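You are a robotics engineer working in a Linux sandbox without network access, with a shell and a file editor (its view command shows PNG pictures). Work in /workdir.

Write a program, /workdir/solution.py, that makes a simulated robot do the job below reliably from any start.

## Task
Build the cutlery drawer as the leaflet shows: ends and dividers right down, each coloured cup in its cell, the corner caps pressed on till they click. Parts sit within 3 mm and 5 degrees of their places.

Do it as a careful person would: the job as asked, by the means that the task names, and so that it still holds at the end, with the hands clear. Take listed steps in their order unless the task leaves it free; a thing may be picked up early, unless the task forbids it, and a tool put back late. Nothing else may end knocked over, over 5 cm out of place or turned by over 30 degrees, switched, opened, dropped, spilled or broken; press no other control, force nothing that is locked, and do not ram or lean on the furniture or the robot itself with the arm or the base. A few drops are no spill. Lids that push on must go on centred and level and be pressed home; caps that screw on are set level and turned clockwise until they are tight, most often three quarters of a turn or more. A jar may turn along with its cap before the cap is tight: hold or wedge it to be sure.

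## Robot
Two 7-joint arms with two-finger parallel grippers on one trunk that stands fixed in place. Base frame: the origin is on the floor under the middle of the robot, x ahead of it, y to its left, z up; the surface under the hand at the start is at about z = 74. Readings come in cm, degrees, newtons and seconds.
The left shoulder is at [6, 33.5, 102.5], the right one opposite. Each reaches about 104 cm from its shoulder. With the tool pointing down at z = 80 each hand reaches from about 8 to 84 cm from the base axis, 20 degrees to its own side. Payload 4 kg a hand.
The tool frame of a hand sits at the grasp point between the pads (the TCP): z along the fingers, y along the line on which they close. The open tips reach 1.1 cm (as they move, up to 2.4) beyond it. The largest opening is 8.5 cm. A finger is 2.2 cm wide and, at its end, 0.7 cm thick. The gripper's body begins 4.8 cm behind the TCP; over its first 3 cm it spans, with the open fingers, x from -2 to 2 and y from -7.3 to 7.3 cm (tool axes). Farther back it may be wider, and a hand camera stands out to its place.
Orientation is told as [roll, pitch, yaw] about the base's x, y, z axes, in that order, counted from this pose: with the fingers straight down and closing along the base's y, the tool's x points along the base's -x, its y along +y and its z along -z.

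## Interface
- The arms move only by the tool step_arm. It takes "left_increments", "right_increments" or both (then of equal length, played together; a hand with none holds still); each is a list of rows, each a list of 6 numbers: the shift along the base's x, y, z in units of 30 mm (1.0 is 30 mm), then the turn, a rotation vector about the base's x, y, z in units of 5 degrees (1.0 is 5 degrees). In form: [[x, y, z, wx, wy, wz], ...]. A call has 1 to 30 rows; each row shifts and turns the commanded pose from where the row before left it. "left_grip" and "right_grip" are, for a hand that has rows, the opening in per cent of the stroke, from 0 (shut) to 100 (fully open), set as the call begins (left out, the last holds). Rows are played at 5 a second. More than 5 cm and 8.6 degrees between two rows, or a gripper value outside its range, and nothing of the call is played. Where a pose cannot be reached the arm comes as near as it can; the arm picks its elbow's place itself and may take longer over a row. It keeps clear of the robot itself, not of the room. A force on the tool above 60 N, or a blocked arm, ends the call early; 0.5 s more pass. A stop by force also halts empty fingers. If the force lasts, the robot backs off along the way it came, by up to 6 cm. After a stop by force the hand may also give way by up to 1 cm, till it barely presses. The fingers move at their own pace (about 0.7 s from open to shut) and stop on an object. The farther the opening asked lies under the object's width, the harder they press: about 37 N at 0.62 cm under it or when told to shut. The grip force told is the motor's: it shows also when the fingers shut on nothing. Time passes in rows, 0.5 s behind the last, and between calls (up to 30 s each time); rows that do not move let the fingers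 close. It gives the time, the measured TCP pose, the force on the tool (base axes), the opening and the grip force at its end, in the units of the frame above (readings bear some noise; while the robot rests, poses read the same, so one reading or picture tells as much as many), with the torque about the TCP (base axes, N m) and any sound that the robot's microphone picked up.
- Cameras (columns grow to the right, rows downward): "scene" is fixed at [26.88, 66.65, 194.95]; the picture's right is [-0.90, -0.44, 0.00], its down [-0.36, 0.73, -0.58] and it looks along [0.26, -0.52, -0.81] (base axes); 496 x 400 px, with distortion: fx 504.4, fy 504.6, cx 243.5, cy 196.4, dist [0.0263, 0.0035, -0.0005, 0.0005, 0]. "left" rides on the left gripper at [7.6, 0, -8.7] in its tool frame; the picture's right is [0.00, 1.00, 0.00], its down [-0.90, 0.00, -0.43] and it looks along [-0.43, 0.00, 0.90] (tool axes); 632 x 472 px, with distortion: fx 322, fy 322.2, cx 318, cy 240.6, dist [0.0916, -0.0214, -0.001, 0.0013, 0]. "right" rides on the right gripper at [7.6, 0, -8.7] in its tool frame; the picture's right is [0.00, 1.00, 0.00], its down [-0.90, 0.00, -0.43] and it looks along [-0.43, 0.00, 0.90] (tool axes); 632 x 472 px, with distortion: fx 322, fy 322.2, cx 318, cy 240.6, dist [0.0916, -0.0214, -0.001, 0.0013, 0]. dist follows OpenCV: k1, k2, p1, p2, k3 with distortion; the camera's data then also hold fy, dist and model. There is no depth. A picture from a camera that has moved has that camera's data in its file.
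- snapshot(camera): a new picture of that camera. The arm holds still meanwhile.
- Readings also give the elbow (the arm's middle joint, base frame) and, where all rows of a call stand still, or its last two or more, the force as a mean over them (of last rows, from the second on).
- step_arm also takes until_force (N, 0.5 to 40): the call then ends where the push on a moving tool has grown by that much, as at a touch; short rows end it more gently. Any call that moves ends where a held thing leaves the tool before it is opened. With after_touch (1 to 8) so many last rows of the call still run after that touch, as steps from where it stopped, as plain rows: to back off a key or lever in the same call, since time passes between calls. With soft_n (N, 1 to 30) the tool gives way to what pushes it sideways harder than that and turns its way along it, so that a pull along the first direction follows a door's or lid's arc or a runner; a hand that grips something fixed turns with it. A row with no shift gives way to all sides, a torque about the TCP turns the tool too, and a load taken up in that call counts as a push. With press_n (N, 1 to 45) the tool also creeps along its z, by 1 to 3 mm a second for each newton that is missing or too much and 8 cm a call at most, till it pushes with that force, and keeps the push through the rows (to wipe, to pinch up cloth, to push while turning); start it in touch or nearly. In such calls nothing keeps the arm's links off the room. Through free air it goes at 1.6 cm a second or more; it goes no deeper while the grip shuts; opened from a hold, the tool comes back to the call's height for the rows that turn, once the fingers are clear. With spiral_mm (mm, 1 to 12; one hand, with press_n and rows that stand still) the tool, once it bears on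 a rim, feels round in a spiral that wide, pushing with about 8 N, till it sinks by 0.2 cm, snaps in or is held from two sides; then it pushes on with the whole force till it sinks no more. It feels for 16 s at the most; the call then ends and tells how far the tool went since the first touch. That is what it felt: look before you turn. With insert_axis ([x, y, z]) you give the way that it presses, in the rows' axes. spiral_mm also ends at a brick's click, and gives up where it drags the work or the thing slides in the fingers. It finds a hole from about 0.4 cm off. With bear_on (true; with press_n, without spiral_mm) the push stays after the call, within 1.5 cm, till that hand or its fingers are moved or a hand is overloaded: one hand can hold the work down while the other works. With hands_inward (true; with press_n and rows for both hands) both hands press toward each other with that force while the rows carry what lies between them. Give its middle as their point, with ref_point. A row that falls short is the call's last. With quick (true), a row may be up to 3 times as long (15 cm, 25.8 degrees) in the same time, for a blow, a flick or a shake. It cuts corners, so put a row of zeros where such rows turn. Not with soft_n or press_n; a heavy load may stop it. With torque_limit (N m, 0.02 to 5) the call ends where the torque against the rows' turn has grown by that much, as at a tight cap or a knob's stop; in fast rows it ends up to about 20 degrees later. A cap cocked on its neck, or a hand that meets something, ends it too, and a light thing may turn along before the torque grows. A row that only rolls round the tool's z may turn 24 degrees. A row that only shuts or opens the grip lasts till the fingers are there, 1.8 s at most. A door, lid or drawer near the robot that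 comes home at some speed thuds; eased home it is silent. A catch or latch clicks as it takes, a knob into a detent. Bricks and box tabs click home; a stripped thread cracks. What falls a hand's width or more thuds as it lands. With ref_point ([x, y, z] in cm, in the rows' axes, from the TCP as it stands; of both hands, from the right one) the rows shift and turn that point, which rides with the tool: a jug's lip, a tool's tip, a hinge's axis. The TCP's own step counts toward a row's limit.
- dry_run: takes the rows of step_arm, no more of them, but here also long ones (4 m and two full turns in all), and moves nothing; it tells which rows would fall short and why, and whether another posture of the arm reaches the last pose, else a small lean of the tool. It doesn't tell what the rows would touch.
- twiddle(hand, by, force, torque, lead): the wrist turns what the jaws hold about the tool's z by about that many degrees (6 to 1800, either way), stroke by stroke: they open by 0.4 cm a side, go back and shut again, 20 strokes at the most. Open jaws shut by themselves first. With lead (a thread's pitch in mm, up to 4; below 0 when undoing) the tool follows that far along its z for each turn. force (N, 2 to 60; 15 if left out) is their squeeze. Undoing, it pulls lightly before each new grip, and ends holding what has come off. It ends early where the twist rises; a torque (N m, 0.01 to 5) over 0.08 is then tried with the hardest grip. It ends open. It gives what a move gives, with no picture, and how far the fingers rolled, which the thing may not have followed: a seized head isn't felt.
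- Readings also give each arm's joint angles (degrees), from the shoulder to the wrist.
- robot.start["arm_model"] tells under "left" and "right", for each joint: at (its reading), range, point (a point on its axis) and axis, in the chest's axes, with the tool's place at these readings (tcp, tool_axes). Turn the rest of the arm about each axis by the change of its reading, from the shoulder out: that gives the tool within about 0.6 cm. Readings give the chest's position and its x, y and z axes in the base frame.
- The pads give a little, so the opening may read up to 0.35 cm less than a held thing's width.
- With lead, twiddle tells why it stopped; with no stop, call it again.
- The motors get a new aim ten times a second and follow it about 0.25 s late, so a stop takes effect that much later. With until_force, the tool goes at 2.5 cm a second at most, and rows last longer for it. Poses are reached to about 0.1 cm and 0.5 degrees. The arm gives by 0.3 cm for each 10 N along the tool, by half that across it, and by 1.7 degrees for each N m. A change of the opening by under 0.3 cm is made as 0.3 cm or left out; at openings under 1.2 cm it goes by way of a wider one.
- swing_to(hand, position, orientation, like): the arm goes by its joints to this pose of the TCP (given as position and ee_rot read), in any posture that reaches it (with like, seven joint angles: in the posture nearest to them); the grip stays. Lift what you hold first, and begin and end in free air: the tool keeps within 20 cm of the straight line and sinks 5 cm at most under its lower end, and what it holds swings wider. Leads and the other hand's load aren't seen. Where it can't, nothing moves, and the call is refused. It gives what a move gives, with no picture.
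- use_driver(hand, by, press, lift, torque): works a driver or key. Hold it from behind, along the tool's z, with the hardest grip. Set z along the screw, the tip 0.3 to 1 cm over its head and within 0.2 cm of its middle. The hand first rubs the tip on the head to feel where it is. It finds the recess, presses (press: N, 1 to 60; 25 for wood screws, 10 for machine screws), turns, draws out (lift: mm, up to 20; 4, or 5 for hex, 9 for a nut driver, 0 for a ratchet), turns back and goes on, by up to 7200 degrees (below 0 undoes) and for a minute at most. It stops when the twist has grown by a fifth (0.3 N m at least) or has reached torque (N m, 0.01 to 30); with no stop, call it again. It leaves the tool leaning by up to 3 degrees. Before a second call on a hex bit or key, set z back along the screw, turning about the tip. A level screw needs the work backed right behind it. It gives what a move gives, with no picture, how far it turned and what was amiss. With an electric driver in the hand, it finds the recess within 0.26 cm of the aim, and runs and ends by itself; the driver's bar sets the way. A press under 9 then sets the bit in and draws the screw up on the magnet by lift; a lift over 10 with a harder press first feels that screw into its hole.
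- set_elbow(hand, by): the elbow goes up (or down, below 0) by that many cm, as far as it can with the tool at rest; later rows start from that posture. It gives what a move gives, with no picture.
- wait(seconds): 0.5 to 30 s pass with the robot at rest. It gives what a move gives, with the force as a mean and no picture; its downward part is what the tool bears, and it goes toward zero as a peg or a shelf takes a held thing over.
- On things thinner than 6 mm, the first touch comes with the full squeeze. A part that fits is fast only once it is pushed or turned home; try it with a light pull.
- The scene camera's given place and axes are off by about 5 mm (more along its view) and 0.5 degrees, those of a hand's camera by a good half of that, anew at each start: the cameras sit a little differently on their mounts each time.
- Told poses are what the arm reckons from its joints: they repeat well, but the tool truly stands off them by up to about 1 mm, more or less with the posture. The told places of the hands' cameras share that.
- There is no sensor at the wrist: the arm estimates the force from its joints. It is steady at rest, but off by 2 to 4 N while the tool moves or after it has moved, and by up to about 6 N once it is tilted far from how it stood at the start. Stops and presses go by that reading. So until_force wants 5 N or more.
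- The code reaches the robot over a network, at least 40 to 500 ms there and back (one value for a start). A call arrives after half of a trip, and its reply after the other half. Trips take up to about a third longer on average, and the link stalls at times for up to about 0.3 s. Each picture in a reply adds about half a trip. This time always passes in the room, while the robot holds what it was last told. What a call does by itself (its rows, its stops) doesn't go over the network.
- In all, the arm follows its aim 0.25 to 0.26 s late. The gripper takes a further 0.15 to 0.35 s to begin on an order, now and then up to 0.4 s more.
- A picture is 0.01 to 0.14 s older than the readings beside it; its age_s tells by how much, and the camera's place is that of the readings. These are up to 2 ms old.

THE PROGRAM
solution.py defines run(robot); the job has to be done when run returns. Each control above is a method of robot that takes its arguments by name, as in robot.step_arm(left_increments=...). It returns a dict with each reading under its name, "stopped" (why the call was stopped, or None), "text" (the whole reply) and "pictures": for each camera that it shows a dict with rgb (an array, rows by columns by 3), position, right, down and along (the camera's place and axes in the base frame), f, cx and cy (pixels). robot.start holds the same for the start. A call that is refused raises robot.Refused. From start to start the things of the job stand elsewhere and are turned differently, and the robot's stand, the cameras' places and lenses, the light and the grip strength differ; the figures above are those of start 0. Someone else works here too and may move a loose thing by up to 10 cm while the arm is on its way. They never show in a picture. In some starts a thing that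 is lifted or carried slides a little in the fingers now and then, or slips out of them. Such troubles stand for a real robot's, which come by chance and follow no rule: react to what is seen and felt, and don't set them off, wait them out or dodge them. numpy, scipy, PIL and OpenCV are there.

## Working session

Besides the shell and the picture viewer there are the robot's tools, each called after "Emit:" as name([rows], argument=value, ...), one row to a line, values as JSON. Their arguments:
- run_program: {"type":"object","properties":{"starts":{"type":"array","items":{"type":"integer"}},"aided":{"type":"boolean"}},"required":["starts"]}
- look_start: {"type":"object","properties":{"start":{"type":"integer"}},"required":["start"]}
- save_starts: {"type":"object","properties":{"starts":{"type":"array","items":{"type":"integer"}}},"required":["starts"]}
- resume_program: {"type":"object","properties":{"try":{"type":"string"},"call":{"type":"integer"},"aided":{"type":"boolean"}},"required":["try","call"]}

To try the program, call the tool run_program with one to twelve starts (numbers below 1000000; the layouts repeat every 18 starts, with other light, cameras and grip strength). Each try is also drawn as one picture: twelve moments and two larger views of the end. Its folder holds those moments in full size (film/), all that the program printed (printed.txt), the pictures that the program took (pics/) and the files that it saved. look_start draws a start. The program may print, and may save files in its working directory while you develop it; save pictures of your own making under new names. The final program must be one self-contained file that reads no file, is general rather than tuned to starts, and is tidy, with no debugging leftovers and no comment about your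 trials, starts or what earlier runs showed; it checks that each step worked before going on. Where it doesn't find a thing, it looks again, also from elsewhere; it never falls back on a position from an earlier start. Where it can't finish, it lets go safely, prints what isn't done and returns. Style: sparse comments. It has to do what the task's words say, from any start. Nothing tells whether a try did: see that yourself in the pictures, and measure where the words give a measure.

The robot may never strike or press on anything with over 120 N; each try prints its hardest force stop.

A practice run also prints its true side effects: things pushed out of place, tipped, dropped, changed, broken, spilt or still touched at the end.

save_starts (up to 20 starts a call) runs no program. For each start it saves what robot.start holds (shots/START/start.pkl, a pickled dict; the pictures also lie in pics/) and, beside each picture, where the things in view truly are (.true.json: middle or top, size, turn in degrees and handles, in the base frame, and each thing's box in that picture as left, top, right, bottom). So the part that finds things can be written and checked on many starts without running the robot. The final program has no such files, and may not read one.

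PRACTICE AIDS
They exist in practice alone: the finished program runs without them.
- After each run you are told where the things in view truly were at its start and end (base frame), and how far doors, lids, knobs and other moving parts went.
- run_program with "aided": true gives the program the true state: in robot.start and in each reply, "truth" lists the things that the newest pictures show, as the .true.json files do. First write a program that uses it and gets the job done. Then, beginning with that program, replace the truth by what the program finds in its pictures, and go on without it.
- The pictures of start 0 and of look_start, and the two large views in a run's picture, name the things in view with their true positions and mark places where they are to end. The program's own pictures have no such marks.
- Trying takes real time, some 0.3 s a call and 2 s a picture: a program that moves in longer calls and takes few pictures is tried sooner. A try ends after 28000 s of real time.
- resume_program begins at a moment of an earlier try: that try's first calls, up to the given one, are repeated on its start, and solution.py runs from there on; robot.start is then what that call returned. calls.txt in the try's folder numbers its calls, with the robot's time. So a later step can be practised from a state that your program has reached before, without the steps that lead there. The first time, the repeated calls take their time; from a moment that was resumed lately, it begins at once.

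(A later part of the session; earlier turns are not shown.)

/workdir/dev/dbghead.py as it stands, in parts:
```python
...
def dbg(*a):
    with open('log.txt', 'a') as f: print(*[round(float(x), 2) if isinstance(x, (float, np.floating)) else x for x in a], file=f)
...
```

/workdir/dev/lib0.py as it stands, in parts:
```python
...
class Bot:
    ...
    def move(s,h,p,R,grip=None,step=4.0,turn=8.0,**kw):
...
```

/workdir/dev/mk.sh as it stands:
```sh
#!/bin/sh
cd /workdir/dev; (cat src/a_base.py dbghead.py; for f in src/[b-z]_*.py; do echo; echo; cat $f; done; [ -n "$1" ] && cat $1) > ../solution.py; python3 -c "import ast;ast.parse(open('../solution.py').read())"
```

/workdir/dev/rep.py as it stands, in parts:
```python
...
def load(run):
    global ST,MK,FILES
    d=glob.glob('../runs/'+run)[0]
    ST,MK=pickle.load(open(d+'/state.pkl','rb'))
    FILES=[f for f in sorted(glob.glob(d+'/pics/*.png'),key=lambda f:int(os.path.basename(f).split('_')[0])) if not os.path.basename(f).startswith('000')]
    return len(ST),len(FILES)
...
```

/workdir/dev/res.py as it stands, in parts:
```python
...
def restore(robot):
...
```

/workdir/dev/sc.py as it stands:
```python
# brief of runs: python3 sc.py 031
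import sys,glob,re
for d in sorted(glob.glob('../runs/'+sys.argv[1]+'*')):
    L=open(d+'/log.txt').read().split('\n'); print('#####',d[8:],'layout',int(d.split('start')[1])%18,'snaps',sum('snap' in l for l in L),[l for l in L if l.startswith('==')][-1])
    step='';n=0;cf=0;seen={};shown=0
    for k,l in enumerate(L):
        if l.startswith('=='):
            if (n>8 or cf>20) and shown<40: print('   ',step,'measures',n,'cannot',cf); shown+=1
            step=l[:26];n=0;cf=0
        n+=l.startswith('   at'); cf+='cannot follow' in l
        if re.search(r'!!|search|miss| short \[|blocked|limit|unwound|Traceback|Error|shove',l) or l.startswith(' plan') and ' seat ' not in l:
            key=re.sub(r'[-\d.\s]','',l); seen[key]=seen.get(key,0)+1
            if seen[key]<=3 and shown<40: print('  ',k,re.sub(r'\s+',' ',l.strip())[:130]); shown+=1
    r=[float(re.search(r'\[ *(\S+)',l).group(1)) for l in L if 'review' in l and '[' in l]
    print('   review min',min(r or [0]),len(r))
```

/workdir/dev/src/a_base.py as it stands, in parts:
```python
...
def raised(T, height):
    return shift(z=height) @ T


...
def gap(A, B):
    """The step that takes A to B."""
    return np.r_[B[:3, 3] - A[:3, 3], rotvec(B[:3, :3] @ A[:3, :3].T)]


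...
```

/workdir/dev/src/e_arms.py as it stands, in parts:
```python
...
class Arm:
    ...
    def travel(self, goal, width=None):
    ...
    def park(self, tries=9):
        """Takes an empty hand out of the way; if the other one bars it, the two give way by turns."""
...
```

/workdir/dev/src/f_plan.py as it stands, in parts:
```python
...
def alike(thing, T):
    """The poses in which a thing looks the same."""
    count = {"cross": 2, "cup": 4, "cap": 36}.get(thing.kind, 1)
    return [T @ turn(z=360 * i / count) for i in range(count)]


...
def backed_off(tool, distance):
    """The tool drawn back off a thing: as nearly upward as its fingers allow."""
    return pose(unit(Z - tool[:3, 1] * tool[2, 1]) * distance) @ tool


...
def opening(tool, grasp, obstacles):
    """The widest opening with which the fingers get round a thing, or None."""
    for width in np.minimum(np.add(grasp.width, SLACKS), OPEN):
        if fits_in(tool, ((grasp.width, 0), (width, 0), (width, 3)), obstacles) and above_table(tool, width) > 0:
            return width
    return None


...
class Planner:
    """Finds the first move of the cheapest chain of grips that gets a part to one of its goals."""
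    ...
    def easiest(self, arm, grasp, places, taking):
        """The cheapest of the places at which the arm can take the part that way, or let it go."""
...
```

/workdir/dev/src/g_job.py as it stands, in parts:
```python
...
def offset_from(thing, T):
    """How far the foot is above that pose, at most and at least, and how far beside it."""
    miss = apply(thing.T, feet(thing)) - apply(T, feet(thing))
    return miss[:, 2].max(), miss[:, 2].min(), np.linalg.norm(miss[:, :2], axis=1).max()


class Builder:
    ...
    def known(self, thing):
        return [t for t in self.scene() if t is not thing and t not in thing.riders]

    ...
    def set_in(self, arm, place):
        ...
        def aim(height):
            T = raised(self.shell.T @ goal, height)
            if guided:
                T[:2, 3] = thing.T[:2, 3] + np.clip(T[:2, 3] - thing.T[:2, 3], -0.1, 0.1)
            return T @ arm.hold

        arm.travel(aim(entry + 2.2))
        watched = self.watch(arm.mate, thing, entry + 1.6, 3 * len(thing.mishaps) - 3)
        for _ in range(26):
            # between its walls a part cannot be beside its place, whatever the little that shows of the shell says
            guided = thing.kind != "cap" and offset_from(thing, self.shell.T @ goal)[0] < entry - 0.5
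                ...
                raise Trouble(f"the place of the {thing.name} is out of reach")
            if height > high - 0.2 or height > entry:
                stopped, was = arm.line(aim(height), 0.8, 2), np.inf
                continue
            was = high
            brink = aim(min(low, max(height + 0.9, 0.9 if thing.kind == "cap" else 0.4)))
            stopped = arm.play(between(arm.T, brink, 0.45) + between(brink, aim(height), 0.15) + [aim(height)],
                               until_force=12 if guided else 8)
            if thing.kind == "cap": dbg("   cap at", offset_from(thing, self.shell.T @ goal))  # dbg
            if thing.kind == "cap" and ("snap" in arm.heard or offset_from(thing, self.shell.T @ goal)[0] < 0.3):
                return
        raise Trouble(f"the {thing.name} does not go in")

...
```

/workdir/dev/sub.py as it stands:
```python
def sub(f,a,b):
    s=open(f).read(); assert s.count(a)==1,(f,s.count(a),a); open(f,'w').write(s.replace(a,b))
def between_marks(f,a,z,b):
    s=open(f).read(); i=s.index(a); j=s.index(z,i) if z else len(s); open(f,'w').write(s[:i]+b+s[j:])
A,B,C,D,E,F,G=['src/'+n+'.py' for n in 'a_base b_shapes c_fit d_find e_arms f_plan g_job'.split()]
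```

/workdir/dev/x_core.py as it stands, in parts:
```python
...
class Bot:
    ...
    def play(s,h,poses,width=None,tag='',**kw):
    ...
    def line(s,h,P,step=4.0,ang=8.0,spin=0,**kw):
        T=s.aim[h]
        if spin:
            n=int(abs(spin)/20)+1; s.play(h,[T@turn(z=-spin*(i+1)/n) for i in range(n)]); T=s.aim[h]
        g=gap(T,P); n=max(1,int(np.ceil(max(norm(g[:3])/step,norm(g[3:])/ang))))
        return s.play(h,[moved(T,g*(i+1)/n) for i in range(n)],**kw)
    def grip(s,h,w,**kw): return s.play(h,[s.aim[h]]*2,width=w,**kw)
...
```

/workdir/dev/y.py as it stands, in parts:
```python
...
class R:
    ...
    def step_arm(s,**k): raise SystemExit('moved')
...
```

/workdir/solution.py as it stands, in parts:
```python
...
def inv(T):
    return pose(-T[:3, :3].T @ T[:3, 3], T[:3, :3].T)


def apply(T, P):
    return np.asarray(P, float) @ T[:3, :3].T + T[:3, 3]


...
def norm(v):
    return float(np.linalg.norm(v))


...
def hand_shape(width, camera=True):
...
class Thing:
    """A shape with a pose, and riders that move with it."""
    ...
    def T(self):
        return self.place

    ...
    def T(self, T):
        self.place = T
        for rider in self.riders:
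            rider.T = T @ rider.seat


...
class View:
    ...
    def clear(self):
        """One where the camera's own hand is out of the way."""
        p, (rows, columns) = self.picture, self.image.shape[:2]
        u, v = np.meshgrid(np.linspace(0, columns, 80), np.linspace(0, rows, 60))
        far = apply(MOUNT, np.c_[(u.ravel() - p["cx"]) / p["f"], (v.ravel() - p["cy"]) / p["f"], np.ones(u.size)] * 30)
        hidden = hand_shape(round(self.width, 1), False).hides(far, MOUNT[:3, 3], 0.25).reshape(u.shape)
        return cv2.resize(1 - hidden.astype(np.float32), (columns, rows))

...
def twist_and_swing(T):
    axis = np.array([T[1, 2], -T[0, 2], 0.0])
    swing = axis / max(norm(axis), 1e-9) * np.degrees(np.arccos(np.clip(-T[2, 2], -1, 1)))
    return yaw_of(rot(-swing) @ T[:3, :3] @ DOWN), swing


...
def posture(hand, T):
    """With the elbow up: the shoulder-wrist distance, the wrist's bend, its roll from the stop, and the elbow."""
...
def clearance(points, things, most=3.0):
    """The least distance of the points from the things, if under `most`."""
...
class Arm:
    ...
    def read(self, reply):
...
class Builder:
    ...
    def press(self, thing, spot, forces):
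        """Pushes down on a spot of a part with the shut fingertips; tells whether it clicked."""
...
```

```bash
cd /workdir/dev; cp ../solution.py sol_052.py; cat > b_cap.py <<'E'

def run(robot):
    b=restore(robot)
    def truth():
        r=robot.snapshot(camera='scene'); return [(t['centre'],t['tilt'],t['foot_top_z']) for t in r['truth'] if 'cap' in t['name'] and t['centre'][2]>80]
    cap=min(b.shell.riders,key=lambda t:norm(t.T[:3,3]-(76.1,-21.3,81.5)))
    print(truth())
    for f in (24,31,38,45):
        print(f, b.press(cap, Z*1.3, (f,)), truth())
        cap.mishaps.clear()
E
python3 res.py b_cap.py 052_start100:252
```

```text
052_start100 call ['683', '1505.4', 's', 'snapshot'] step 12
```

Emit:
resume_program(try="052_start100", call=683, aided=true)

```text
start 100: the program ran to its end; ended at 1615 s after 60 calls; force stops 0; side effects: none; picture: runs/053_start100/film.png
truly, at the start (base frame, cm): drawer shell middle [67.7, -1.8, 78.1], turned 85.0 degrees; drawer back middle [70.1, -32.0, 77.3], turned -98.0 degrees; cutlery drawer front middle [73.0, 26.5, 78.6], turned 83.0 degrees; cross divider middle [65.3, -39.8, 77.2], turned 3.0 degrees; long divider middle [45.6, -5.3, 77.2], turned -94.0 degrees; cross divider middle [65.6, -44.3, 77.2], turned 3.0 degrees; long divider middle [50.1, -5.5, 77.2], turned -94.0 degrees; drawer cup middle [72.2, 36.2, 77.3], turned -76.0 degrees; drawer cup middle [79.5, 49.1, 77.3], turned 6.0 degrees; drawer cup middle [53.8, 37.5, 77.3], turned -92.0 degrees; corner cap middle [46.8, 16.1, 74.6], turned 4.0 degrees; corner cap middle [49.8, 20.4, 74.6], turned 16.0 degrees; corner cap middle [53.5, -29.5, 74.6], turned 146.0 degrees; corner cap middle [46.9, -26.9, 74.6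], turned 55.0 degrees; long stand middle [47.9, -5.4, 75.0], turned -94.0 degrees; short stand middle [65.4, -42.1, 75.0], turned 3.0 degrees
truly, at the end (base frame, cm): drawer shell middle [67.7, -1.9, 78.1], turned 85.0 degrees; drawer back middle [69.3, 16.6, 78.1], turned -95.0 degrees; cutlery drawer front middle [65.9, -23.4, 79.4], turned 85.0 degrees; cross divider middle [68.2, 3.6, 77.5], turned -5.0 degrees; long divider middle [64.5, -1.6, 77.5], turned 85.0 degrees; cross divider middle [68.7, 9.9, 77.6], turned -5.0 degrees; long divider middle [70.9, -2.2, 77.5], turned 85.0 degrees; drawer cup middle [75.4, 12.6, 78.1], turned -96.0 degrees; drawer cup middle [69.1, 13.1, 78.1], turned -95.0 degrees; drawer cup middle [62.6, 13.6, 78.1], turned -95.0 degrees; corner cap middle [79.4, 15.8, 82.2], turned 88.0 degrees; corner cap middle [59.2, 17.5, 82.2], turned -127.0 degrees; corner cap middle [56.1, -19.6, 82.2], turned -158.0 degrees; corner cap middle [76.2, -21.3, 82.3], turned -39.0 degrees; drawer leaflet middle [95.5, -7.8, 87.3], turned -81.0 degrees; short stand middle [65.4, -42.1, 75.0], turned 3.0 degrees
[([79.4, 15.7, 82.2], 0, [81.5, 82.8]), ([59.2, 17.5, 82.2], 0, [81.5, 82.8]), ([56.0, -19.6, 82.2], 0, [81.5, 82.8]), ([76.1, -21.3, 82.3], 0, [81.6, 82.9])]
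24 False [([79.4, 15.7, 82.2], 0, [81.5, 82.8]), ([59.2, 17.5, 82.2], 0, [81.5, 82.8]), ([56.0, -19.6, 82.2], 0, [81.5, 82.8]), ([76.1, -21.3, 82.3], 0, [81.6, 82.9])]
31 False [([79.4, 15.7, 82.2], 0, [81.5, 82.8]), ([59.2, 17.5, 82.2], 0, [81.5, 82.8]), ([56.0, -19.6, 82.2], 0, [81.5, 82.8]), ([76.1, -21.3, 82.3], 0, [81.6, 82.9])]
38 False [([79.4, 15.7, 82.2], 0, [81.5, 82.8]), ([59.2, 17.5, 82.2], 0, [81.5, 82.8]), ([56.1, -19.6, 82.2], 0, [81.5, 82.8]), ([76.2, -21.3, 82.3], 0, [81.6, 82.9])]
45 False [([79.4, 15.8, 82.2], 0, [81.5, 82.8]), ([59.2, 17.5, 82.2], 0, [81.5, 82.8]), ([56.1, -19.6, 82.2], 0, [81.5, 82.8]), ([76.2, -21.3, 82.3], 0, [81.6, 82.9])]
```

```bash
cd /workdir/dev; grep -v "^   seen" ../runs/053_start100/log.txt | cut -c1-160 | head -30
cat > b_cap.py <<'E'

def run(robot):
    b=restore(robot)
    def truth():
        r=robot.snapshot(camera='scene'); return [(t['centre'],t['tilt']) for t in r['truth'] if 'cap' in t['name'] and t['centre'][2]>80]
    print(truth())
    for at in ((76.1,-21.3,81.5),(56,-19.6,81.5)):
        cap=min(b.shell.riders,key=lambda t:norm(t.T[:3,3]-at))
        p=Planner(b.arms,cap); g=int(np.argmin(p.first)); m=p.move(g,0,'seat',None)
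        arm,grasp=m.arm,m.grasp; tool=m.start@grasp.T
        width=opening(tool,grasp,b.known(cap)); arm.mate.park()
        arm.travel(backed_off(tool,8),width); arm.line(tool,0.5,until_force=7); arm.grip(1.3)
        print('gripped',arm.width,arm.force)
        for k in range(4):
            arm.line(raised(arm.T,0.2),0.1,3); print(k,gap(tool,arm.T)[:3],arm.force,arm.heard,truth())
        arm.line(tool,0.2); arm.grip(width); arm.line(raised(arm.T,6))
E
python3 res.py b_cap.py 052_start100:252
```

```text
    right 1523.0 stopped in row 11 (right hand): force  [-4.1  1.2  2.9] 0.0
   touched [ 0.05 -0.01  0.17] [-4.1  1.2  2.9]
   pressed 15 [ 0.04 -0.02  0.13] [-9.4  0.2 15.2]
   slant [0.57 0.1 ]
    right 1531.1 stopped in row 10 (right hand): force  [-1.6  0.7  0.9] 0.0
   touched [-0.    0.03  0.16] [-1.6  0.7  0.9]
   pressed 24 [ 0.03 -0.01  0.1 ] [-11.6  -1.   24.2]
    right 1548.3 stopped in row 10 (right hand): force  [-1.8  0.3  1.2] 0.0
   touched [-0.01 -0.02  0.19] [-1.8  0.3  1.2]
   pressed 15 [-0.02 -0.02  0.15] [-7.7 -1.5 14.7]
   slant [0.43 0.12]
    right 1556.5 stopped in row 11 (right hand): force  [-2.7  0.2  1.9] 0.0
   touched [-0.01  0.06  0.18] [-2.7  0.2  1.9]
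   pressed 31 [-0.02  0.05  0.11] [-16.2  -2.9  31.1]
    right 1574.0 stopped in row 11 (right hand): force  [-1.8  0.8  2.2] 0.0
   touched [-0.02  0.    0.19] [-1.8  0.8  2.2]
   pressed 15 [-0.03 -0.02  0.15] [-7.1  0.6 15.1]
   slant [ 0.3  -0.03]
    right 1582.4 stopped in row 12 (right hand): force  [-0.7  2.4  3.2] 0.0
   touched [-0.02 -0.02  0.21] [-0.7  2.4  3.2]
   pressed 38 [-0.01 -0.01  0.1 ] [-17.3  -0.3  38.3]
    right 1599.8 stopped in row 11 (right hand): force  [-2.6  0.9  1.7] 0.0
   touched [-0.03 -0.04  0.21] [-2.6  0.9  1.7]
   pressed 15 [-0.01 -0.04  0.17] [-8.6 -0.3 15.2]
   slant [0.45 0.14]
    right 1607.9 stopped in row 10 (right hand): force  [-2.   0.2  2.4] 0.0
   touched [0.06 0.04 0.22] [-2.   0.2  2.4]
   pressed 45 [0.07 0.05 0.12] [-21.5  -3.3  43.7]
052_start100 call ['683', '1505.4', 's', 'snapshot'] step 12
```

Emit:
resume_program(try="052_start100", call=683, aided=true)

```text
start 100: the program crashed; ended at 1506 s after 3 calls; force stops 0; side effects: none; picture: runs/054_start100/film.png
truly, at the start (base frame, cm): drawer shell middle [67.7, -1.8, 78.1], turned 85.0 degrees; drawer back middle [70.1, -32.0, 77.3], turned -98.0 degrees; cutlery drawer front middle [73.0, 26.5, 78.6], turned 83.0 degrees; cross divider middle [65.3, -39.8, 77.2], turned 3.0 degrees; long divider middle [45.6, -5.3, 77.2], turned -94.0 degrees; cross divider middle [65.6, -44.3, 77.2], turned 3.0 degrees; long divider middle [50.1, -5.5, 77.2], turned -94.0 degrees; drawer cup middle [72.2, 36.2, 77.3], turned -76.0 degrees; drawer cup middle [79.5, 49.1, 77.3], turned 6.0 degrees; drawer cup middle [53.8, 37.5, 77.3], turned -92.0 degrees; corner cap middle [46.8, 16.1, 74.6], turned 4.0 degrees; corner cap middle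 [49.8, 20.4, 74.6], turned 16.0 degrees; corner cap middle [53.5, -29.5, 74.6], turned 146.0 degrees; corner cap middle [46.9, -26.9, 74.6], turned 55.0 degrees; long stand middle [47.9, -5.4, 75.0], turned -94.0 degrees; short stand middle [65.4, -42.1, 75.0], turned 3.0 degrees
truly, at the end (base frame, cm): drawer shell middle [67.7, -1.9, 78.1], turned 85.0 degrees; drawer back middle [69.3, 16.6, 78.1], turned -95.0 degrees; cutlery drawer front middle [65.8, -23.3, 79.4], turned 85.0 degrees; cross divider middle [68.2, 3.6, 77.5], turned -5.0 degrees; long divider middle [64.5, -1.6, 77.5], turned 85.0 degrees; cross divider middle [68.7, 9.9, 77.6], turned -5.0 degrees; long divider middle [70.9, -2.2, 77.5], turned 85.0 degrees; drawer cup middle [75.4, 12.6, 78.1], turned -96.0 degrees; drawer cup middle [69.0, 13.1, 78.1], turned -95.0 degrees; drawer cup middle [62.6, 13.6, 78.1], turned -95.0 degrees; corner cap middle [79.4, 15.7, 82.2], turned 88.0 degrees; corner cap middle [59.2, 17.5, 82.2], turned -127.0 degrees; corner cap middle [56.0, -19.6, 82.2], turned -158.0 degrees; corner cap middle [76.1, -21.3, 82.3], turned -39.0 degrees; long stand middle [47.9, -5.4, 75.0], turned -94.0 degrees
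[([79.4, 15.7, 82.2], 0), ([59.2, 17.5, 82.2], 0), ([56.0, -19.6, 82.2], 0), ([76.1, -21.3, 82.3], 0)]
Traceback (most recent call last):
  File "solution.py", line 2223, in run
    arm,grasp=m.arm,m.grasp; tool=m.start@grasp.T
                                  ~~~~~~~^~~~~~~~
ValueError: matmul: Input operand 0 does not have enough dimensions (has 0, gufunc core with signature (n?,k),(k,m?)->(n?,m?) requires 1)
```

```bash
cd /workdir/dev; cat > b_cap.py <<'E'

def run(robot):
    b=restore(robot)
    def truth():
        r=robot.snapshot(camera='scene'); return [(t['centre'],t['tilt']) for t in r['truth'] if 'cap' in t['name'] and t['centre'][2]>80]
    print(truth())
    for at in ((76.1,-21.3,81.5),(56,-19.6,81.5)):
        cap=min(b.shell.riders,key=lambda t:norm(t.T[:3,3]-at))
        p=Planner(b.arms,cap); goals=[(0,raised(T,0.1)) for T in alike(cap,cap.T)]
        (c,T),(arm,grasp)=min(((p.easiest(a,g,goals,False),(a,g)) for a,g in p.grips if g.seats),key=lambda o:o[0][0]+o[1][1].cost)
        print(c,arm.hand)
        if c==np.inf: continue
        tool=T@grasp.T; width=3.0
        arm.mate.park()
        arm.travel(backed_off(tool,8),width); arm.line(tool,0.5,until_force=7); arm.grip(1.3)
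        print('gripped',arm.width,arm.force)
        for k in range(4):
            arm.line(raised(tool,0.2*k+0.2),0.1,3); print(k,gap(tool,arm.T)[:3],arm.force,arm.heard,truth())
        arm.line(tool,0.2); arm.grip(width); arm.line(raised(arm.T,6))
E
python3 res.py b_cap.py 052_start100:252
```

```text
052_start100 call ['683', '1505.4', 's', 'snapshot'] step 12
```

Emit:
resume_program(try="052_start100", call=683, aided=true)

```text
start 100: the program ran to its end; ended at 1540 s after 20 calls; force stops 0; side effects: none; picture: runs/055_start100/film.png
truly, at the start (base frame, cm): drawer shell middle [67.7, -1.8, 78.1], turned 85.0 degrees; drawer back middle [70.1, -32.0, 77.3], turned -98.0 degrees; cutlery drawer front middle [73.0, 26.5, 78.6], turned 83.0 degrees; cross divider middle [65.3, -39.8, 77.2], turned 3.0 degrees; long divider middle [45.6, -5.3, 77.2], turned -94.0 degrees; cross divider middle [65.6, -44.3, 77.2], turned 3.0 degrees; long divider middle [50.1, -5.5, 77.2], turned -94.0 degrees; drawer cup middle [72.2, 36.2, 77.3], turned -76.0 degrees; drawer cup middle [79.5, 49.1, 77.3], turned 6.0 degrees; drawer cup middle [53.8, 37.5, 77.3], turned -92.0 degrees; corner cap middle [46.8, 16.1, 74.6], turned 4.0 degrees; corner cap middle [49.8, 20.4, 74.6], turned 16.0 degrees; corner cap middle [53.5, -29.5, 74.6], turned 146.0 degrees; corner cap middle [46.9, -26.9, 74.6], turned 55.0 degrees; long stand middle [47.9, -5.4, 75.0], turned -94.0 degrees; short stand middle [65.4, -42.1, 75.0], turned 3.0 degrees
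truly, at the end (base frame, cm): drawer shell middle [67.6, -2.0, 78.1], turned 85.0 degrees; drawer back middle [69.2, 16.5, 78.1], turned -95.0 degrees; cutlery drawer front middle [65.8, -23.5, 79.4], turned 85.0 degrees; cross divider middle [68.1, 3.5, 77.5], turned -5.0 degrees; long divider middle [64.4, -1.7, 77.5], turned 85.0 degrees; cross divider middle [68.6, 9.8, 77.6], turned -5.0 degrees; long divider middle [70.8, -2.3, 77.5], turned 85.0 degrees; drawer cup middle [75.3, 12.5, 78.1], turned -96.0 degrees; drawer cup middle [69.0, 13.0, 78.1], turned -95.0 degrees; drawer cup middle [62.5, 13.5, 78.1], turned -95.0 degrees; corner cap middle [79.3, 15.6, 82.2], turned 88.0 degrees; corner cap middle [59.2, 17.4, 82.2], turned -127.0 degrees; corner cap middle [55.9, -19.7, 82.2], turned -158.0 degrees; corner cap middle [76.0, -21.5, 82.3], turned -39.0 degrees; long stand middle [47.9, -5.4, 75.0], turned -94.0 degrees; short stand middle [65.4, -42.1, 75.0], turned 3.0 degrees
[([79.4, 15.7, 82.2], 0), ([59.2, 17.5, 82.2], 0), ([56.0, -19.6, 82.2], 0), ([76.1, -21.3, 82.3], 0)]
inf left
2.6182201203556075e-05 right
gripped 2.09 [-2.6  0.3  0.9]
0 [ 0.06 -0.    0.1 ] [0.3 0.1 1.8]  [([79.4, 15.7, 82.2], 0), ([59.2, 17.5, 82.2], 0), ([56.0, -19.6, 82.2], 0), ([76.1, -21.3, 82.3], 0)]
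1 [-0.11  0.04  0.12] [ 1.5  2.6 -3.3]  [([79.3, 15.7, 82.2], 0), ([59.2, 17.5, 82.2], 0), ([55.9, -19.5, 82.2], 0), ([75.9, -21.4, 82.3], 0)]
2 [ 0.04 -0.05  0.68] [-2.7  0.3 -7.4]  [([79.5, 15.6, 82.2], 2), ([59.4, 17.4, 82.7], 2), ([56.0, -19.6, 82.7], 1), ([76.1, -21.5, 82.3], 2)]
3 [-0.01  0.02  0.81] [-2.5  0.8 -9.7]  [([79.5, 15.6, 82.2], 2), ([59.4, 17.5, 82.8], 2), ([56.0, -19.6, 82.8], 2), ([76.0, -21.5, 82.3], 2)]
```

```bash
cd /workdir/dev; ./mk.sh; cat > z1.py <<'E'
import pickle,sys
exec(open('../solution.py').read())
ST,MK=pickle.load(open('../runs/052_start100/state.pkl','rb'))
for i in (159,161,163,165,171,173,207,209,211):
    s=ST[i]; 
    if s['load'] is None: s=ST[i+1]
    if s['load'] is None: s=ST[i-1]
    th=[Thing(f['name'],f['kind'],f['T']) for f in s['things']]
    cap=th[s['load']]; tool=cap.T@s['hold']; sh=th[0]
    print(i,s['hand'],'cap in shell',(inv(sh.T)@cap.T)[:3,3],'tool',(inv(sh.T)@tool)[:3,3],twist_and_swing(tool),'hold',s['hold'][:3,3], posture('left',tool)[:3])
    pts=apply(tool,hand_shape(2.0).skin)
    print('    ',[(t.name,round(clearance(pts,[t]),2)) for t in th if t is not cap and clearance(pts,[t])<2])
E
python3 z1.py; grep -c . ../runs/0[45]*/log.txt | tail -3; grep -h "cap at" ../runs/04[57]*/log.txt ../runs/052*/log.txt | sed 's/np.float64//g; s/[(),]//g' | awk '{printf "%.1f\n",$3}' | sort -n | uniq -c
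```

```text
159 left cap in shell [18.62 10.15  9.02] tool [18.6  10.16 11.73] (np.float64(-155.24350481765703), array([ 0.05, -0.27,  0.  ])) hold [0.03 0.01 2.71] (array(57.13), np.float64(57.80525207118862), np.float64(221.57746046766167))
     [('shell', np.float64(1.79)), ('teal cup', np.float64(1.94)), ('back', np.float64(1.8))]
161 left cap in shell [18.53 10.09  7.95] tool [18.52 10.1  10.68] (np.float64(-155.2329479881987), array([ 0.07, -0.23,  0.  ])) hold [0.02 0.   2.73] (array(56.98), np.float64(56.56376610216892), np.float64(221.6520928749474))
     [('shell', np.float64(0.74)), ('teal cup', np.float64(0.89)), ('back', np.float64(0.75))]
163 left cap in shell [18.63 10.15  8.95] tool [18.63 10.16 11.7 ] (np.float64(-154.74499324848296), array([ 0.05, -0.27,  0.  ])) hold [0.   0.01 2.75] (array(57.12), np.float64(57.73157817540665), np.float64(222.04132375402236))
     [('shell', np.float64(1.76)), ('teal cup', np.float64(1.9)), ('back', np.float64(1.76))]
165 left cap in shell [18.55 10.14  7.91] tool [18.54 10.15 10.65] (np.float64(-155.24963701763377), array([ 0.05, -0.24,  0.  ])) hold [ 0.   -0.    2.74] (array(56.94), np.float64(56.46198135941088), np.float64(221.6098326678879))
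     [('shell', np.float64(0.71)), ('teal cup', np.float64(0.86)), ('back', np.float64(0.72))]
171 left cap in shell [18.45 10.17  8.93] tool [18.45 10.19 11.66] (np.float64(-154.74929710570146), array([ 0.04, -0.31,  0.  ])) hold [ 0.   -0.01  2.74] (array(57.09), np.float64(57.63884730321501), np.float64(222.23062884078163))
     [('shell', np.float64(1.73)), ('teal cup', np.float64(1.87)), ('back', np.float64(1.73))]
173 left cap in shell [18.46 10.12  7.99] tool [18.45 10.12 10.73] (np.float64(-155.23727688063622), array([ 0.03, -0.28,  0.  ])) hold [0.01 0.01 2.74] (array(56.95), np.float64(56.49011798740319), np.float64(221.70579287390672))
     [('shell', np.float64(0.8)), ('teal cup', np.float64(0.94)), ('back', np.float64(0.8))]
207 left cap in shell [18.58 10.1   7.97] tool [18.57 10.12 10.7 ] (np.float64(-155.17074032811863), array([ 0.2 , -0.77,  0.  ])) hold [ 0.01 -0.    2.73] (array(56.69), np.float64(55.69410444406228), np.float64(222.01509345555925))
     [('shell', np.float64(0.75)), ('teal cup', np.float64(0.91)), ('back', np.float64(0.77))]
209 left cap in shell [18.69 10.12 10.42] tool [18.67 10.13 13.17] (np.float64(84.88894282953324), array([ 0.21, -0.36,  0.  ])) hold [-0.01 -0.    2.75] (array(57.49), np.float64(59.681155177586945), np.float64(101.82807414689633))
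     []
211 left cap in shell [18.57 10.1   9.01] tool [18.52 10.09 11.78] (np.float64(84.8841481606888), array([0.37, 0.11, 0.  ])) hold [-0.06 -0.02  2.77] (array(57.45), np.float64(58.77063946917893), np.float64(102.07463139814931))
     [('shell', np.float64(1.85)), ('teal cup', np.float64(1.98)), ('back', np.float64(1.84))]
../runs/052_start98/log.txt:360
../runs/052_start99/log.txt:480
../runs/053_start100/log.txt:32
     10 -0.1
     20 -0.0
     29 0.0
     23 0.1
      3 0.2
      8 0.3
      9 0.4
      5 0.5
      7 0.6
```

```bash
cd /workdir/runs; for f in 03[1-7]*/log.txt 04[57]*/log.txt 052*/log.txt; do sed 's/np.float64//g; s/[(),]//g' $f | awk -v f=$f '/^==/{if(n>1)print f, s; s="";n=0} /stopped in row/{r=$6} /cap at/{s=s sprintf(" %.2f(r%s)",$3,r);n++} END{if(n>1)print f,s}'; done
```

```text
037_start39/log.txt  0.32(r11) 0.01(r13)
037_start40/log.txt  0.36(r10) 0.01(r12)
045_start80/log.txt  0.37(r10) 0.11(r13)
047_start88/log.txt  0.31(r10) -0.02(r13)
047_start91/log.txt  0.39(r10) -0.05(r11)
047_start93/log.txt  0.49(r13) 0.54(r8) 0.53(r11) 0.61(r9) 0.61(r9) 0.46(r8)
052_start100/log.txt  0.38(r10) 0.36(r9) 0.56(r7) 0.40(r10) 0.39(r10) 0.45(r9) 0.60(r9) 0.59(r9) 0.58(r8) 0.59(r9) 0.33(r9) 0.42(r10)
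052_start95/log.txt  0.39(r11) 0.01(r11)
052_start98/log.txt  0.38(r10) 0.28(r11)
```

```bash
cd /workdir/runs; grep -n "cap at\|^==\|!!\| plan\|gripped" 047_start93/log.txt | sed 's/np.float64//g' | cut -c1-110 | sed -n '/corner cap/,$p' | head -40; cd ../dev; cat > b_cap.py <<'E'

def run(robot):
    b=restore(robot); arm=next(a for a in b.arms if a.load); cap=arm.load
    def truth():
        r=robot.snapshot(camera=arm.mate.hand); return [(t['centre'],t['tilt']) for t in r['truth'] if 'cap' in t['name'] and t['centre'][2]>80 or 'shell' in t['name']]
    print(truth(), arm.T[:3,3], arm.force)
    T0=arm.T
    r=robot.step_arm(**{arm.hand+'_increments':[[0]*6]*4}, press_n=10, spiral_mm=3, insert_axis=[0,0,-1]); arm.read(r)
    print(r['text'][:900]); print(gap(T0,arm.T),arm.force,truth())
E
python3 res.py b_cap.py 052_start100:162 052_start100:170
```

```text
197:== 9 a corner cap clock 742.0 cpu 182
198: plan a corner cap 0.0 left seat 2.1 [56.33  8.54 81.6 ]
202:   gripped 2.08 2.1
210:   cap at ((-0.02993644389401595), (-0.02993644389401595), (0.018662477978254804))
220:== 10 a corner cap clock 851.3 cpu 202
221: plan a corner cap 1.17 right seat 2.1 [76.13  4.4  81.56]
225:   gripped 2.08 2.1
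233:   cap at ((0.49498493920992814), (0.49498493920992814), (0.08601970315515775))
241:   cap at ((0.5437836296302265), (0.5437836296302265), (0.10218129680503546))
249:   cap at ((0.5300714546395682), (0.5300714546395682), (0.11324968738754251))
257:   cap at ((0.607374000079588), (0.607374000079588), (0.2431899309016919))
265:   cap at ((0.614191581616879), (0.614191581616879), (0.23812453696731728))
276:   cap at ((0.45804236637331996), (0.45804236637331996), (0.09841188259065775))
279:== 11 a corner cap clock 978.5 cpu 245
280: plan a corner cap 0.01 right seat 2.1 [ 48.56 -27.96  81.54]
284:   gripped 2.08 2.1
292:   cap at ((0.10113782310395436), (0.10113782310395436), (0.04116776513939751))
302:== 12 a corner cap clock 1071.7 cpu 265
303: plan a corner cap 0.27 right seat 2.1 [ 68.37 -32.06  81.55]
307:   gripped 2.08 2.1
315:   cap at ((0.07532456805796528), (0.07532456805796528), (0.023950330207112108))
052_start100 call ['433', '990.5', 's', 'snapshot'] step 9
052_start100 call ['447', '1014.4', 's', 'snapshot'] step 9
```

```bash
cd /workdir/runs; sed -n 226,279p 047_start93/log.txt | sed 's/np.float64//g' | grep -v seen | cut -c1-150
```

```text
   in hand 0.76 [-0.04 -0.02  0.14  0.   -0.1  -0.  ] [-0.02  0.02  0.06  0.01  0.03 -0.  ] [ 62.38 -11.72  73.96]
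   at 2.99 2.99 0.21 [-0.05 -0.21 -2.99 -0.34 -0.04 -0.14]
   in hand 0.83 [ 0.04  0.02  0.18 -0.07  0.18 -0.  ] [-0.01 -0.    0.05  0.    0.04  0.  ] [ 62.39 -11.76  73.95]
   at 1.59 1.59 0.09 [-0.06 -0.06 -1.59 -0.01 -0.62 -0.1 ]
    right 909.9 stopped in row 13 (right hand): force  [-0.2  0.   1.5] 2.08
   cap at ((0.49498493920992814), (0.49498493920992814), (0.08601970315515775))
   in hand 0.82 [ 0.03  0.01  0.14 -0.05  0.25  0.  ] [-0.   -0.    0.03  0.01  0.03  0.  ] [ 62.39 -11.75  73.93]
   at 0.63 0.63 0.12 [-0.12 -0.01 -0.63 -0.14  0.38  0.37]
   in hand 0.74 [-0.01  0.   -0.07 -0.03 -0.02  0.  ] [-0.   -0.01  0.04  0.01  0.04 -0.  ] [ 62.37 -11.77  73.94]
   at 1.36 1.36 0.11 [-0.06 -0.09 -1.36  0.21 -0.02 -0.11]
    right 921.4 stopped in row 8 (right hand): force  [0.7 0.7 1.4] 2.08
   cap at ((0.5437836296302265), (0.5437836296302265), (0.10218129680503546))
   in hand 0.72 [ 0.   -0.    0.    0.05  0.04 -0.  ] [-0.03 -0.02  0.04  0.01  0.04 -0.01] [ 62.34 -11.77  73.93]
   at 0.59 0.59 0.12 [-0.12 -0.02 -0.59 -0.23  0.48 -0.16]
   in hand 0.72 [ 0.    0.   -0.01 -0.03 -0.03 -0.  ] [-0.01 -0.    0.05  0.01  0.03  0.01] [ 62.37 -11.76  73.94]
   at 1.45 1.45 0.05 [ 0.01 -0.05 -1.45 -0.23 -0.34 -0.09]
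    right 933.5 stopped in row 11 (right hand): force  [-1.6 -0.4  0.8] 2.08
   cap at ((0.5300714546395682), (0.5300714546395682), (0.11324968738754251))
   in hand 0.65 [ 0.   -0.   -0.02  0.02  0.07  0.  ] [0.   0.01 0.04 0.01 0.03 0.01] [ 62.38 -11.75  73.94]
   at 0.51 0.51 0.17 [-0.08  0.15 -0.51  0.15  0.27  0.09]
   in hand 0.72 [-0.   -0.    0.08 -0.   -0.05 -0.  ] [-0.01 -0.    0.05  0.01  0.04 -0.  ] [ 62.36 -11.77  73.95]
   at 1.48 1.48 0.07 [-0.07  0.   -1.48  0.06 -0.35  0.06]
    right 945.6 stopped in row 9 (right hand): force  [1.  0.2 1.3] 2.08
   cap at ((0.607374000079588), (0.607374000079588), (0.2431899309016919))
   in hand 0.77 [ 0.01  0.    0.02  0.02 -0.02 -0.  ] [ 0.   -0.01  0.03  0.01  0.04  0.  ] [ 62.37 -11.77  73.93]
   at 0.63 0.63 0.27 [-0.17 -0.2  -0.63 -0.55  0.37 -0.07]
   in hand 0.85 [-0.01  0.   -0.01 -0.02  0.08  0.  ] [0.01 0.01 0.04 0.01 0.04 0.01] [ 62.33 -11.8   73.94]
   at 1.41 1.41 0.06 [-0.06 -0.02 -1.41 -0.24 -0.16 -0.02]
    right 957.8 stopped in row 9 (right hand): force  [ 2.4 -0.7  1.7] 2.08
   cap at ((0.614191581616879), (0.614191581616879), (0.23812453696731728))
   in hand 0.77 [ 0.01  0.    0.02  0.01 -0.06  0.  ] [-0.03  0.    0.04  0.01  0.03 -0.01] [ 62.26 -11.81  73.93]
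   at 0.68 0.68 0.32 [-0.32 -0.02 -0.68 -0.3   0.54  0.07]
   in hand 0.76 [-0.01  0.   -0.03  0.01  0.02  0.  ] [-0.02 -0.02  0.04  0.    0.05 -0.01] [ 62.17 -11.84  73.94]
   at 1.33 1.33 0.17 [-0.16  0.04 -1.33  0.01 -0.15  0.27]
   in hand 0.86 [-0.   -0.   -0.01 -0.02 -0.13  0.  ] [-0.    0.    0.04  0.01  0.04  0.  ] [ 62.19 -11.81  73.93]
   at 1.39 1.39 0.01 [-0.    0.01 -1.39  0.05 -0.06 -0.22]
    right 974.9 stopped in row 8 (right hand): force snap [-1.8  0.4  1.2] 2.08
   cap at ((0.45804236637331996), (0.45804236637331996), (0.09841188259065775))
   inspect corner cap 0.81 0.01 0.01 [ 0.01 -0.    0.01  0.12 -0.42 -0.02]
== 11 a corner cap clock 978.5 cpu 245
```

Emit:
resume_program(try="052_start100", call=433, aided=true)

```text
start 100: the program crashed; ended at 991 s after 2 calls; force stops 0; side effects: cd lock is still touched; picture: runs/056_start100/film.png
truly, at the start (base frame, cm): drawer shell middle [67.7, -1.8, 78.1], turned 85.0 degrees; drawer back middle [70.1, -32.0, 77.3], turned -98.0 degrees; cutlery drawer front middle [73.0, 26.5, 78.6], turned 83.0 degrees; cross divider middle [65.3, -39.8, 77.2], turned 3.0 degrees; long divider middle [45.6, -5.3, 77.2], turned -94.0 degrees; cross divider middle [65.6, -44.3, 77.2], turned 3.0 degrees; long divider middle [50.1, -5.5, 77.2], turned -94.0 degrees; drawer cup middle [72.2, 36.2, 77.3], turned -76.0 degrees; drawer cup middle [79.5, 49.1, 77.3], turned 6.0 degrees; drawer cup middle [53.8, 37.5, 77.3], turned -92.0 degrees; corner cap middle [46.8, 16.1, 74.6], turned 4.0 degrees; corner cap middle [49.8, 20.4, 74.6], turned 16.0 degrees; corner cap middle [53.5, -29.5, 74.6], turned 146.0 degrees; corner cap middle [46.9, -26.9, 74.6], turned 55.0 degrees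; long stand middle [47.9, -5.4, 75.0], turned -94.0 degrees; short stand middle [65.4, -42.1, 75.0], turned 3.0 degrees
truly, at the end (base frame, cm): drawer shell middle [67.6, -1.9, 78.1], turned 85.0 degrees; drawer back middle [69.2, 16.6, 78.1], turned -95.0 degrees; cutlery drawer front middle [65.8, -23.4, 79.4], turned 85.0 degrees; cross divider middle [68.1, 3.6, 77.5], turned -5.0 degrees; long divider middle [64.4, -1.6, 77.5], turned 85.0 degrees; cross divider middle [68.7, 9.9, 77.6], turned -5.0 degrees; long divider middle [70.8, -2.2, 77.6], turned 85.0 degrees; drawer cup middle [75.4, 12.6, 78.1], turned -96.0 degrees; drawer cup middle [69.0, 13.1, 78.1], turned -95.0 degrees; drawer cup middle [62.5, 13.6, 78.1], turned -95.0 degrees; corner cap middle [46.8, 16.1, 74.6], turned 4.0 degrees; corner cap middle [59.3, 17.5, 82.7], turned -9.0 degrees; corner cap middle [53.5, -29.5, 74.6], turned 146.0 degrees; corner cap middle [46.9, -26.9, 74.6], turned 55.0 degrees; long stand middle [47.9, -5.4, 75.0], turned -94.0 degrees; drawer leaflet middle [95.5, -7.8, 87.3], turned -81.0 degrees
Traceback (most recent call last):
  File "solution.py", line 2216, in run
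    b=restore(robot); arm=next(a for a in b.arms if a.load); cap=arm.load
                          ~~~~^^^^^^^^^^^^^^^^^^^^^^^^^^^^^
StopIteration
```

```bash
cd /workdir/dev; python3 res.py b_cap.py 052_start100:161
```

```text
052_start100 call ['432', '990.3', 's', 'snapshot'] step 9
```

Emit:
resume_program(try="052_start100", call=432, aided=true)

```text
start 100: the program ran to its end; ended at 1009 s after 5 calls; force stops 0; side effects: cd lock is still touched; picture: runs/057_start100/film.png
truly, at the start (base frame, cm): drawer shell middle [67.7, -1.8, 78.1], turned 85.0 degrees; drawer back middle [70.1, -32.0, 77.3], turned -98.0 degrees; cutlery drawer front middle [73.0, 26.5, 78.6], turned 83.0 degrees; cross divider middle [65.3, -39.8, 77.2], turned 3.0 degrees; long divider middle [45.6, -5.3, 77.2], turned -94.0 degrees; cross divider middle [65.6, -44.3, 77.2], turned 3.0 degrees; long divider middle [50.1, -5.5, 77.2], turned -94.0 degrees; drawer cup middle [72.2, 36.2, 77.3], turned -76.0 degrees; drawer cup middle [79.5, 49.1, 77.3], turned 6.0 degrees; drawer cup middle [53.8, 37.5, 77.3], turned -92.0 degrees; corner cap middle [46.8, 16.1, 74.6], turned 4.0 degrees; corner cap middle [49.8, 20.4, 74.6], turned 16.0 degrees; corner cap middle [53.5, -29.5, 74.6], turned 146.0 degrees; corner cap middle [46.9, -26.9, 74.6], turned 55.0 degrees; long stand middle [47.9, -5.4, 75.0], turned -94.0 degrees; short stand middle [65.4, -42.1, 75.0], turned 3.0 degrees
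truly, at the end (base frame, cm): drawer shell middle [67.7, -2.0, 78.1], turned 85.0 degrees; drawer back middle [69.3, 16.6, 78.1], turned -95.0 degrees; cutlery drawer front middle [65.8, -23.4, 79.4], turned 85.0 degrees; cross divider middle [68.2, 3.5, 77.5], turned -5.0 degrees; long divider middle [64.5, -1.7, 77.5], turned 85.0 degrees; cross divider middle [68.7, 9.9, 77.5], turned -5.0 degrees; long divider middle [70.9, -2.3, 77.5], turned 85.0 degrees; drawer cup middle [75.4, 12.5, 78.1], turned -95.0 degrees; drawer cup middle [69.1, 13.1, 78.1], turned -95.0 degrees; drawer cup middle [62.6, 13.6, 78.1], turned -95.0 degrees; corner cap middle [46.8, 16.1, 74.6], turned 4.0 degrees; corner cap middle [59.2, 17.5, 82.3], turned -6.0 degrees; corner cap middle [53.5, -29.5, 74.6], turned 146.0 degrees; corner cap middle [46.9, -26.9, 74.6], turned 55.0 degrees; long stand middle [47.9, -5.4, 75.0], turned -94.0 degrees; drawer leaflet middle [95.5, -7.8, 87.3], turned -81.0 degrees
[([67.6, -1.9, 78.1], 0), ([59.3, 17.5, 82.7], 0)] [59.23 17.51 84.67] [-0.1 -1.8  1.1]
clock: 1008.4
left_position: [59.23, 17.45, 84.28]
left_ee_rot: [0.4, 0.6, -154.7]
left_contact_force: [-2.6, -3.6, 6.2]
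left_mean force: [-1.48, -2.12, 7.67]
left_moment: [0.28, -0.21, 0.12]
left_width: 2.03
left_grip_force: 20.1
left_joint angles: [34.1, 46.5, 32.5, 81.4, -27.0, 59.2, -21.3]
left_elbow: [31.81, 16.3, 131.2]
right_position: [39.52, 10.93, 99.1]
right_ee_rot: [-36.2, -28.5, 78.3]
right_contact_force: [-2.3, 2.6, 0.0]
right_mean force: [-2.33, 2.55, 0.01]
right_moment: [-0.63, -0.35, -0.09]
right_width: 8.53
right_grip_force: 0.0
right_joint angles: [116.2, 33.4, 68.5, 112.5, -12.3, 16.6, -162.7]
right_elbow: [-3.6, -11.3, 137.29]
left joints allow a turn about the tool's z of: [260.0, -160.0]
the left tool went since the first touch: [-0.04, -0.01, -0.46]
chest position: [-0.02, -0.02, 102.5]
chest axes: [[1.0, 0.0, 0.0002], [0.0, 1.0, 0.0001], [-0.0002, -0.0001, 1.0]]
[-0.   -0.06 -0.39 -0.17 -0.47  0.54] [-2.6 -3.6  6.2] [([67.7, -2.0, 78.1], 0), ([59.3, 17.5, 82.3], 0)]
```

```bash
cd /workdir/dev; python3 - <<'E'
exec(open('sub.py').read())
sub(G,'''            if thing.kind == "cap": dbg("   cap at", offset_from(thing, self.shell.T @ goal))  # dbg
            if thing.kind == "cap" and ("snap" in arm.heard or offset_from(thing, self.shell.T @ goal)[0] < 0.3):
                return
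''','''            if thing.kind == "cap" and not on_pin():
                dbg("   spiral from", offset_from(thing, self.shell.T @ goal)[0])  # dbg
                arm.play([arm.T] * 4, press_n=10, spiral_mm=3, insert_axis=[0, 0, -1])
            if thing.kind == "cap": dbg("   cap at", *offset_from(thing, self.shell.T @ goal))  # dbg
            if thing.kind == "cap" and on_pin():
                return
''')
sub(G,'''            return T @ arm.hold

        arm.travel(aim(entry + 2.2))''','''            return T @ arm.hold

        def on_pin():
            return "snap" in arm.heard or offset_from(thing, self.shell.T @ goal)[0] < 0.3

        arm.travel(aim(entry + 2.2))''')
E
./mk.sh; python3 sc.py 052 | cut -c1-140; grep -n "^==\|seen.*shell\|!!" ../runs/052_start98/log.txt | awk '/seen/{k=sprintf("%.0f %.0f",$5+0,$6); gsub(/\[/,"",$5); k=sprintf("%.0f %.0f",$5,$6); if(k!=p)print; p=k; next}{print}' | cut -c1-110 | head -40
```

```text
##### 052_start100 layout 10 snaps 4 == 15 a corner cap clock 1388.1 cpu 421
   155 !! the teal cup slipped out
   157 search 110 5 teal cup 0.75 [57.01 28.29 77.3 ] 118.97 0.01
   158 search 114 9 teal cup 0.79 [57.09 28.3 76.95] 119.21 0.28
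   167 !! the teal cup has slid too far in the fingers
   169 plan the teal cup 3.45 left table 5.6 [60. 32. 74.]
   333 !! the corner cap does not go in
    == 11 a corner cap clock 9 measures 26 cannot 0
   review min 19.08 13
##### 052_start95 layout 5 snaps 4 == 12 a corner cap clock 1131.2 cpu 271
   131 unwound left [-57.2 21.3 -1.8 88.7 0.8 70.2 10.2]
   review min 0.0 13
##### 052_start96 layout 6 snaps 4 == 14 a corner cap clock 1403.6 cpu 331
   39 plan the front 5.71 left table 1.6 [48. 20. 74.]
   207 !! the red cup has slid too far in the fingers
   209 plan the red cup 4.73 left table 5.6 [48. 20. 74.]
   219 !! the red cup slipped out
   221 search 139 6 red cup 0.93 [51.83 19.43 76.71] 136.91 89.99
   222 plan the red cup 6.82 left table 5.5 [56. 40. 76.8]
   228 search 146 5 red cup 0.9 [52.79 39.42 76.7 ] 100.32 89.99
   392 unwound left [-59.7 21.3 -5.3 88.9 2.3 69.9 9.2]
    == 12 a corner cap clock 1 measures 2 cannot 112
   review min 14.56 13
##### 052_start97 layout 7 snaps 4 == 12 a corner cap clock 1031.2 cpu 266
   review min 22.68 13
##### 052_start98 layout 8 snaps 4 == 13 a corner cap clock 1000.1 cpu 276
   169 !! the yellow cup is not where it was
   171 search 120 5 yellow cup 0.88 [66.99 36.89 77.29] 97.56 0.01
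   review min 19.04 13
##### 052_start99 layout 9 snaps 4 == 15 a corner cap clock 1512.6 cpu 386
   39 plan the front 6.78 left table 1.6 [56. 28. 74.]
   53 !! the front slipped out
   55 search 36 5 front 0.88 [57.24 25.49 78.55] 120.58 0.03
   168 !! the teal cup has slid too far in the fingers
   170 plan the teal cup 3.39 left table 5.6 [64. 28. 74.]
   257 !! the corner cap slipped out
   259 search 168 5 corner cap 0.94 [49.18 38.36 74.64] -8.38 180.0
   260 plan a corner cap 8.81 left table 2.1 [68. 40. 75.05]
   266 search 175 5 corner cap 0.8 [68.03 39.49 75. ] -0.97 90.0
   267 plan a corner cap 5.38 left table 2.1 [72. 40. 74.]
   274 search 182 5 corner cap 0.84 [71.85 39.97 74.63] -4.47 0.0
   439 unwound left [-60.1 21.2 -5.5 89. 2. 69.7 9.3]
   review min -8.01 13
19:== 0 the back clock 54.9 cpu 46
26: seen 15 shell 57.01 -7.98 73.95] -92.09 0.94
44:== 1 the front clock 148.5 cpu 60
64:== 2 a cross divider clock 206.5 cpu 74
84:== 3 a cross divider clock 264.6 cpu 87
90: seen 59 shell 57. -6.35 73.97] -90.13 0.63
104:== 4 a long divider clock 321.5 cpu 101
126:== 5 a long divider clock 394.3 cpu 122
148:== 6 the teal cup clock 464.1 cpu 142
166:== 7 the yellow cup clock 533.7 cpu 157
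170:!! the yellow cup is not where it was
171:== 8 the yellow cup clock 555.4 cpu 158
190:== 9 the red cup clock 654.6 cpu 187
208:== 10 a corner cap clock 718.0 cpu 205
231:== 11 a corner cap clock 804.1 cpu 226
276:== 12 a corner cap clock 909.8 cpu 255
299:== 13 a corner cap clock 1000.1 cpu 276
```

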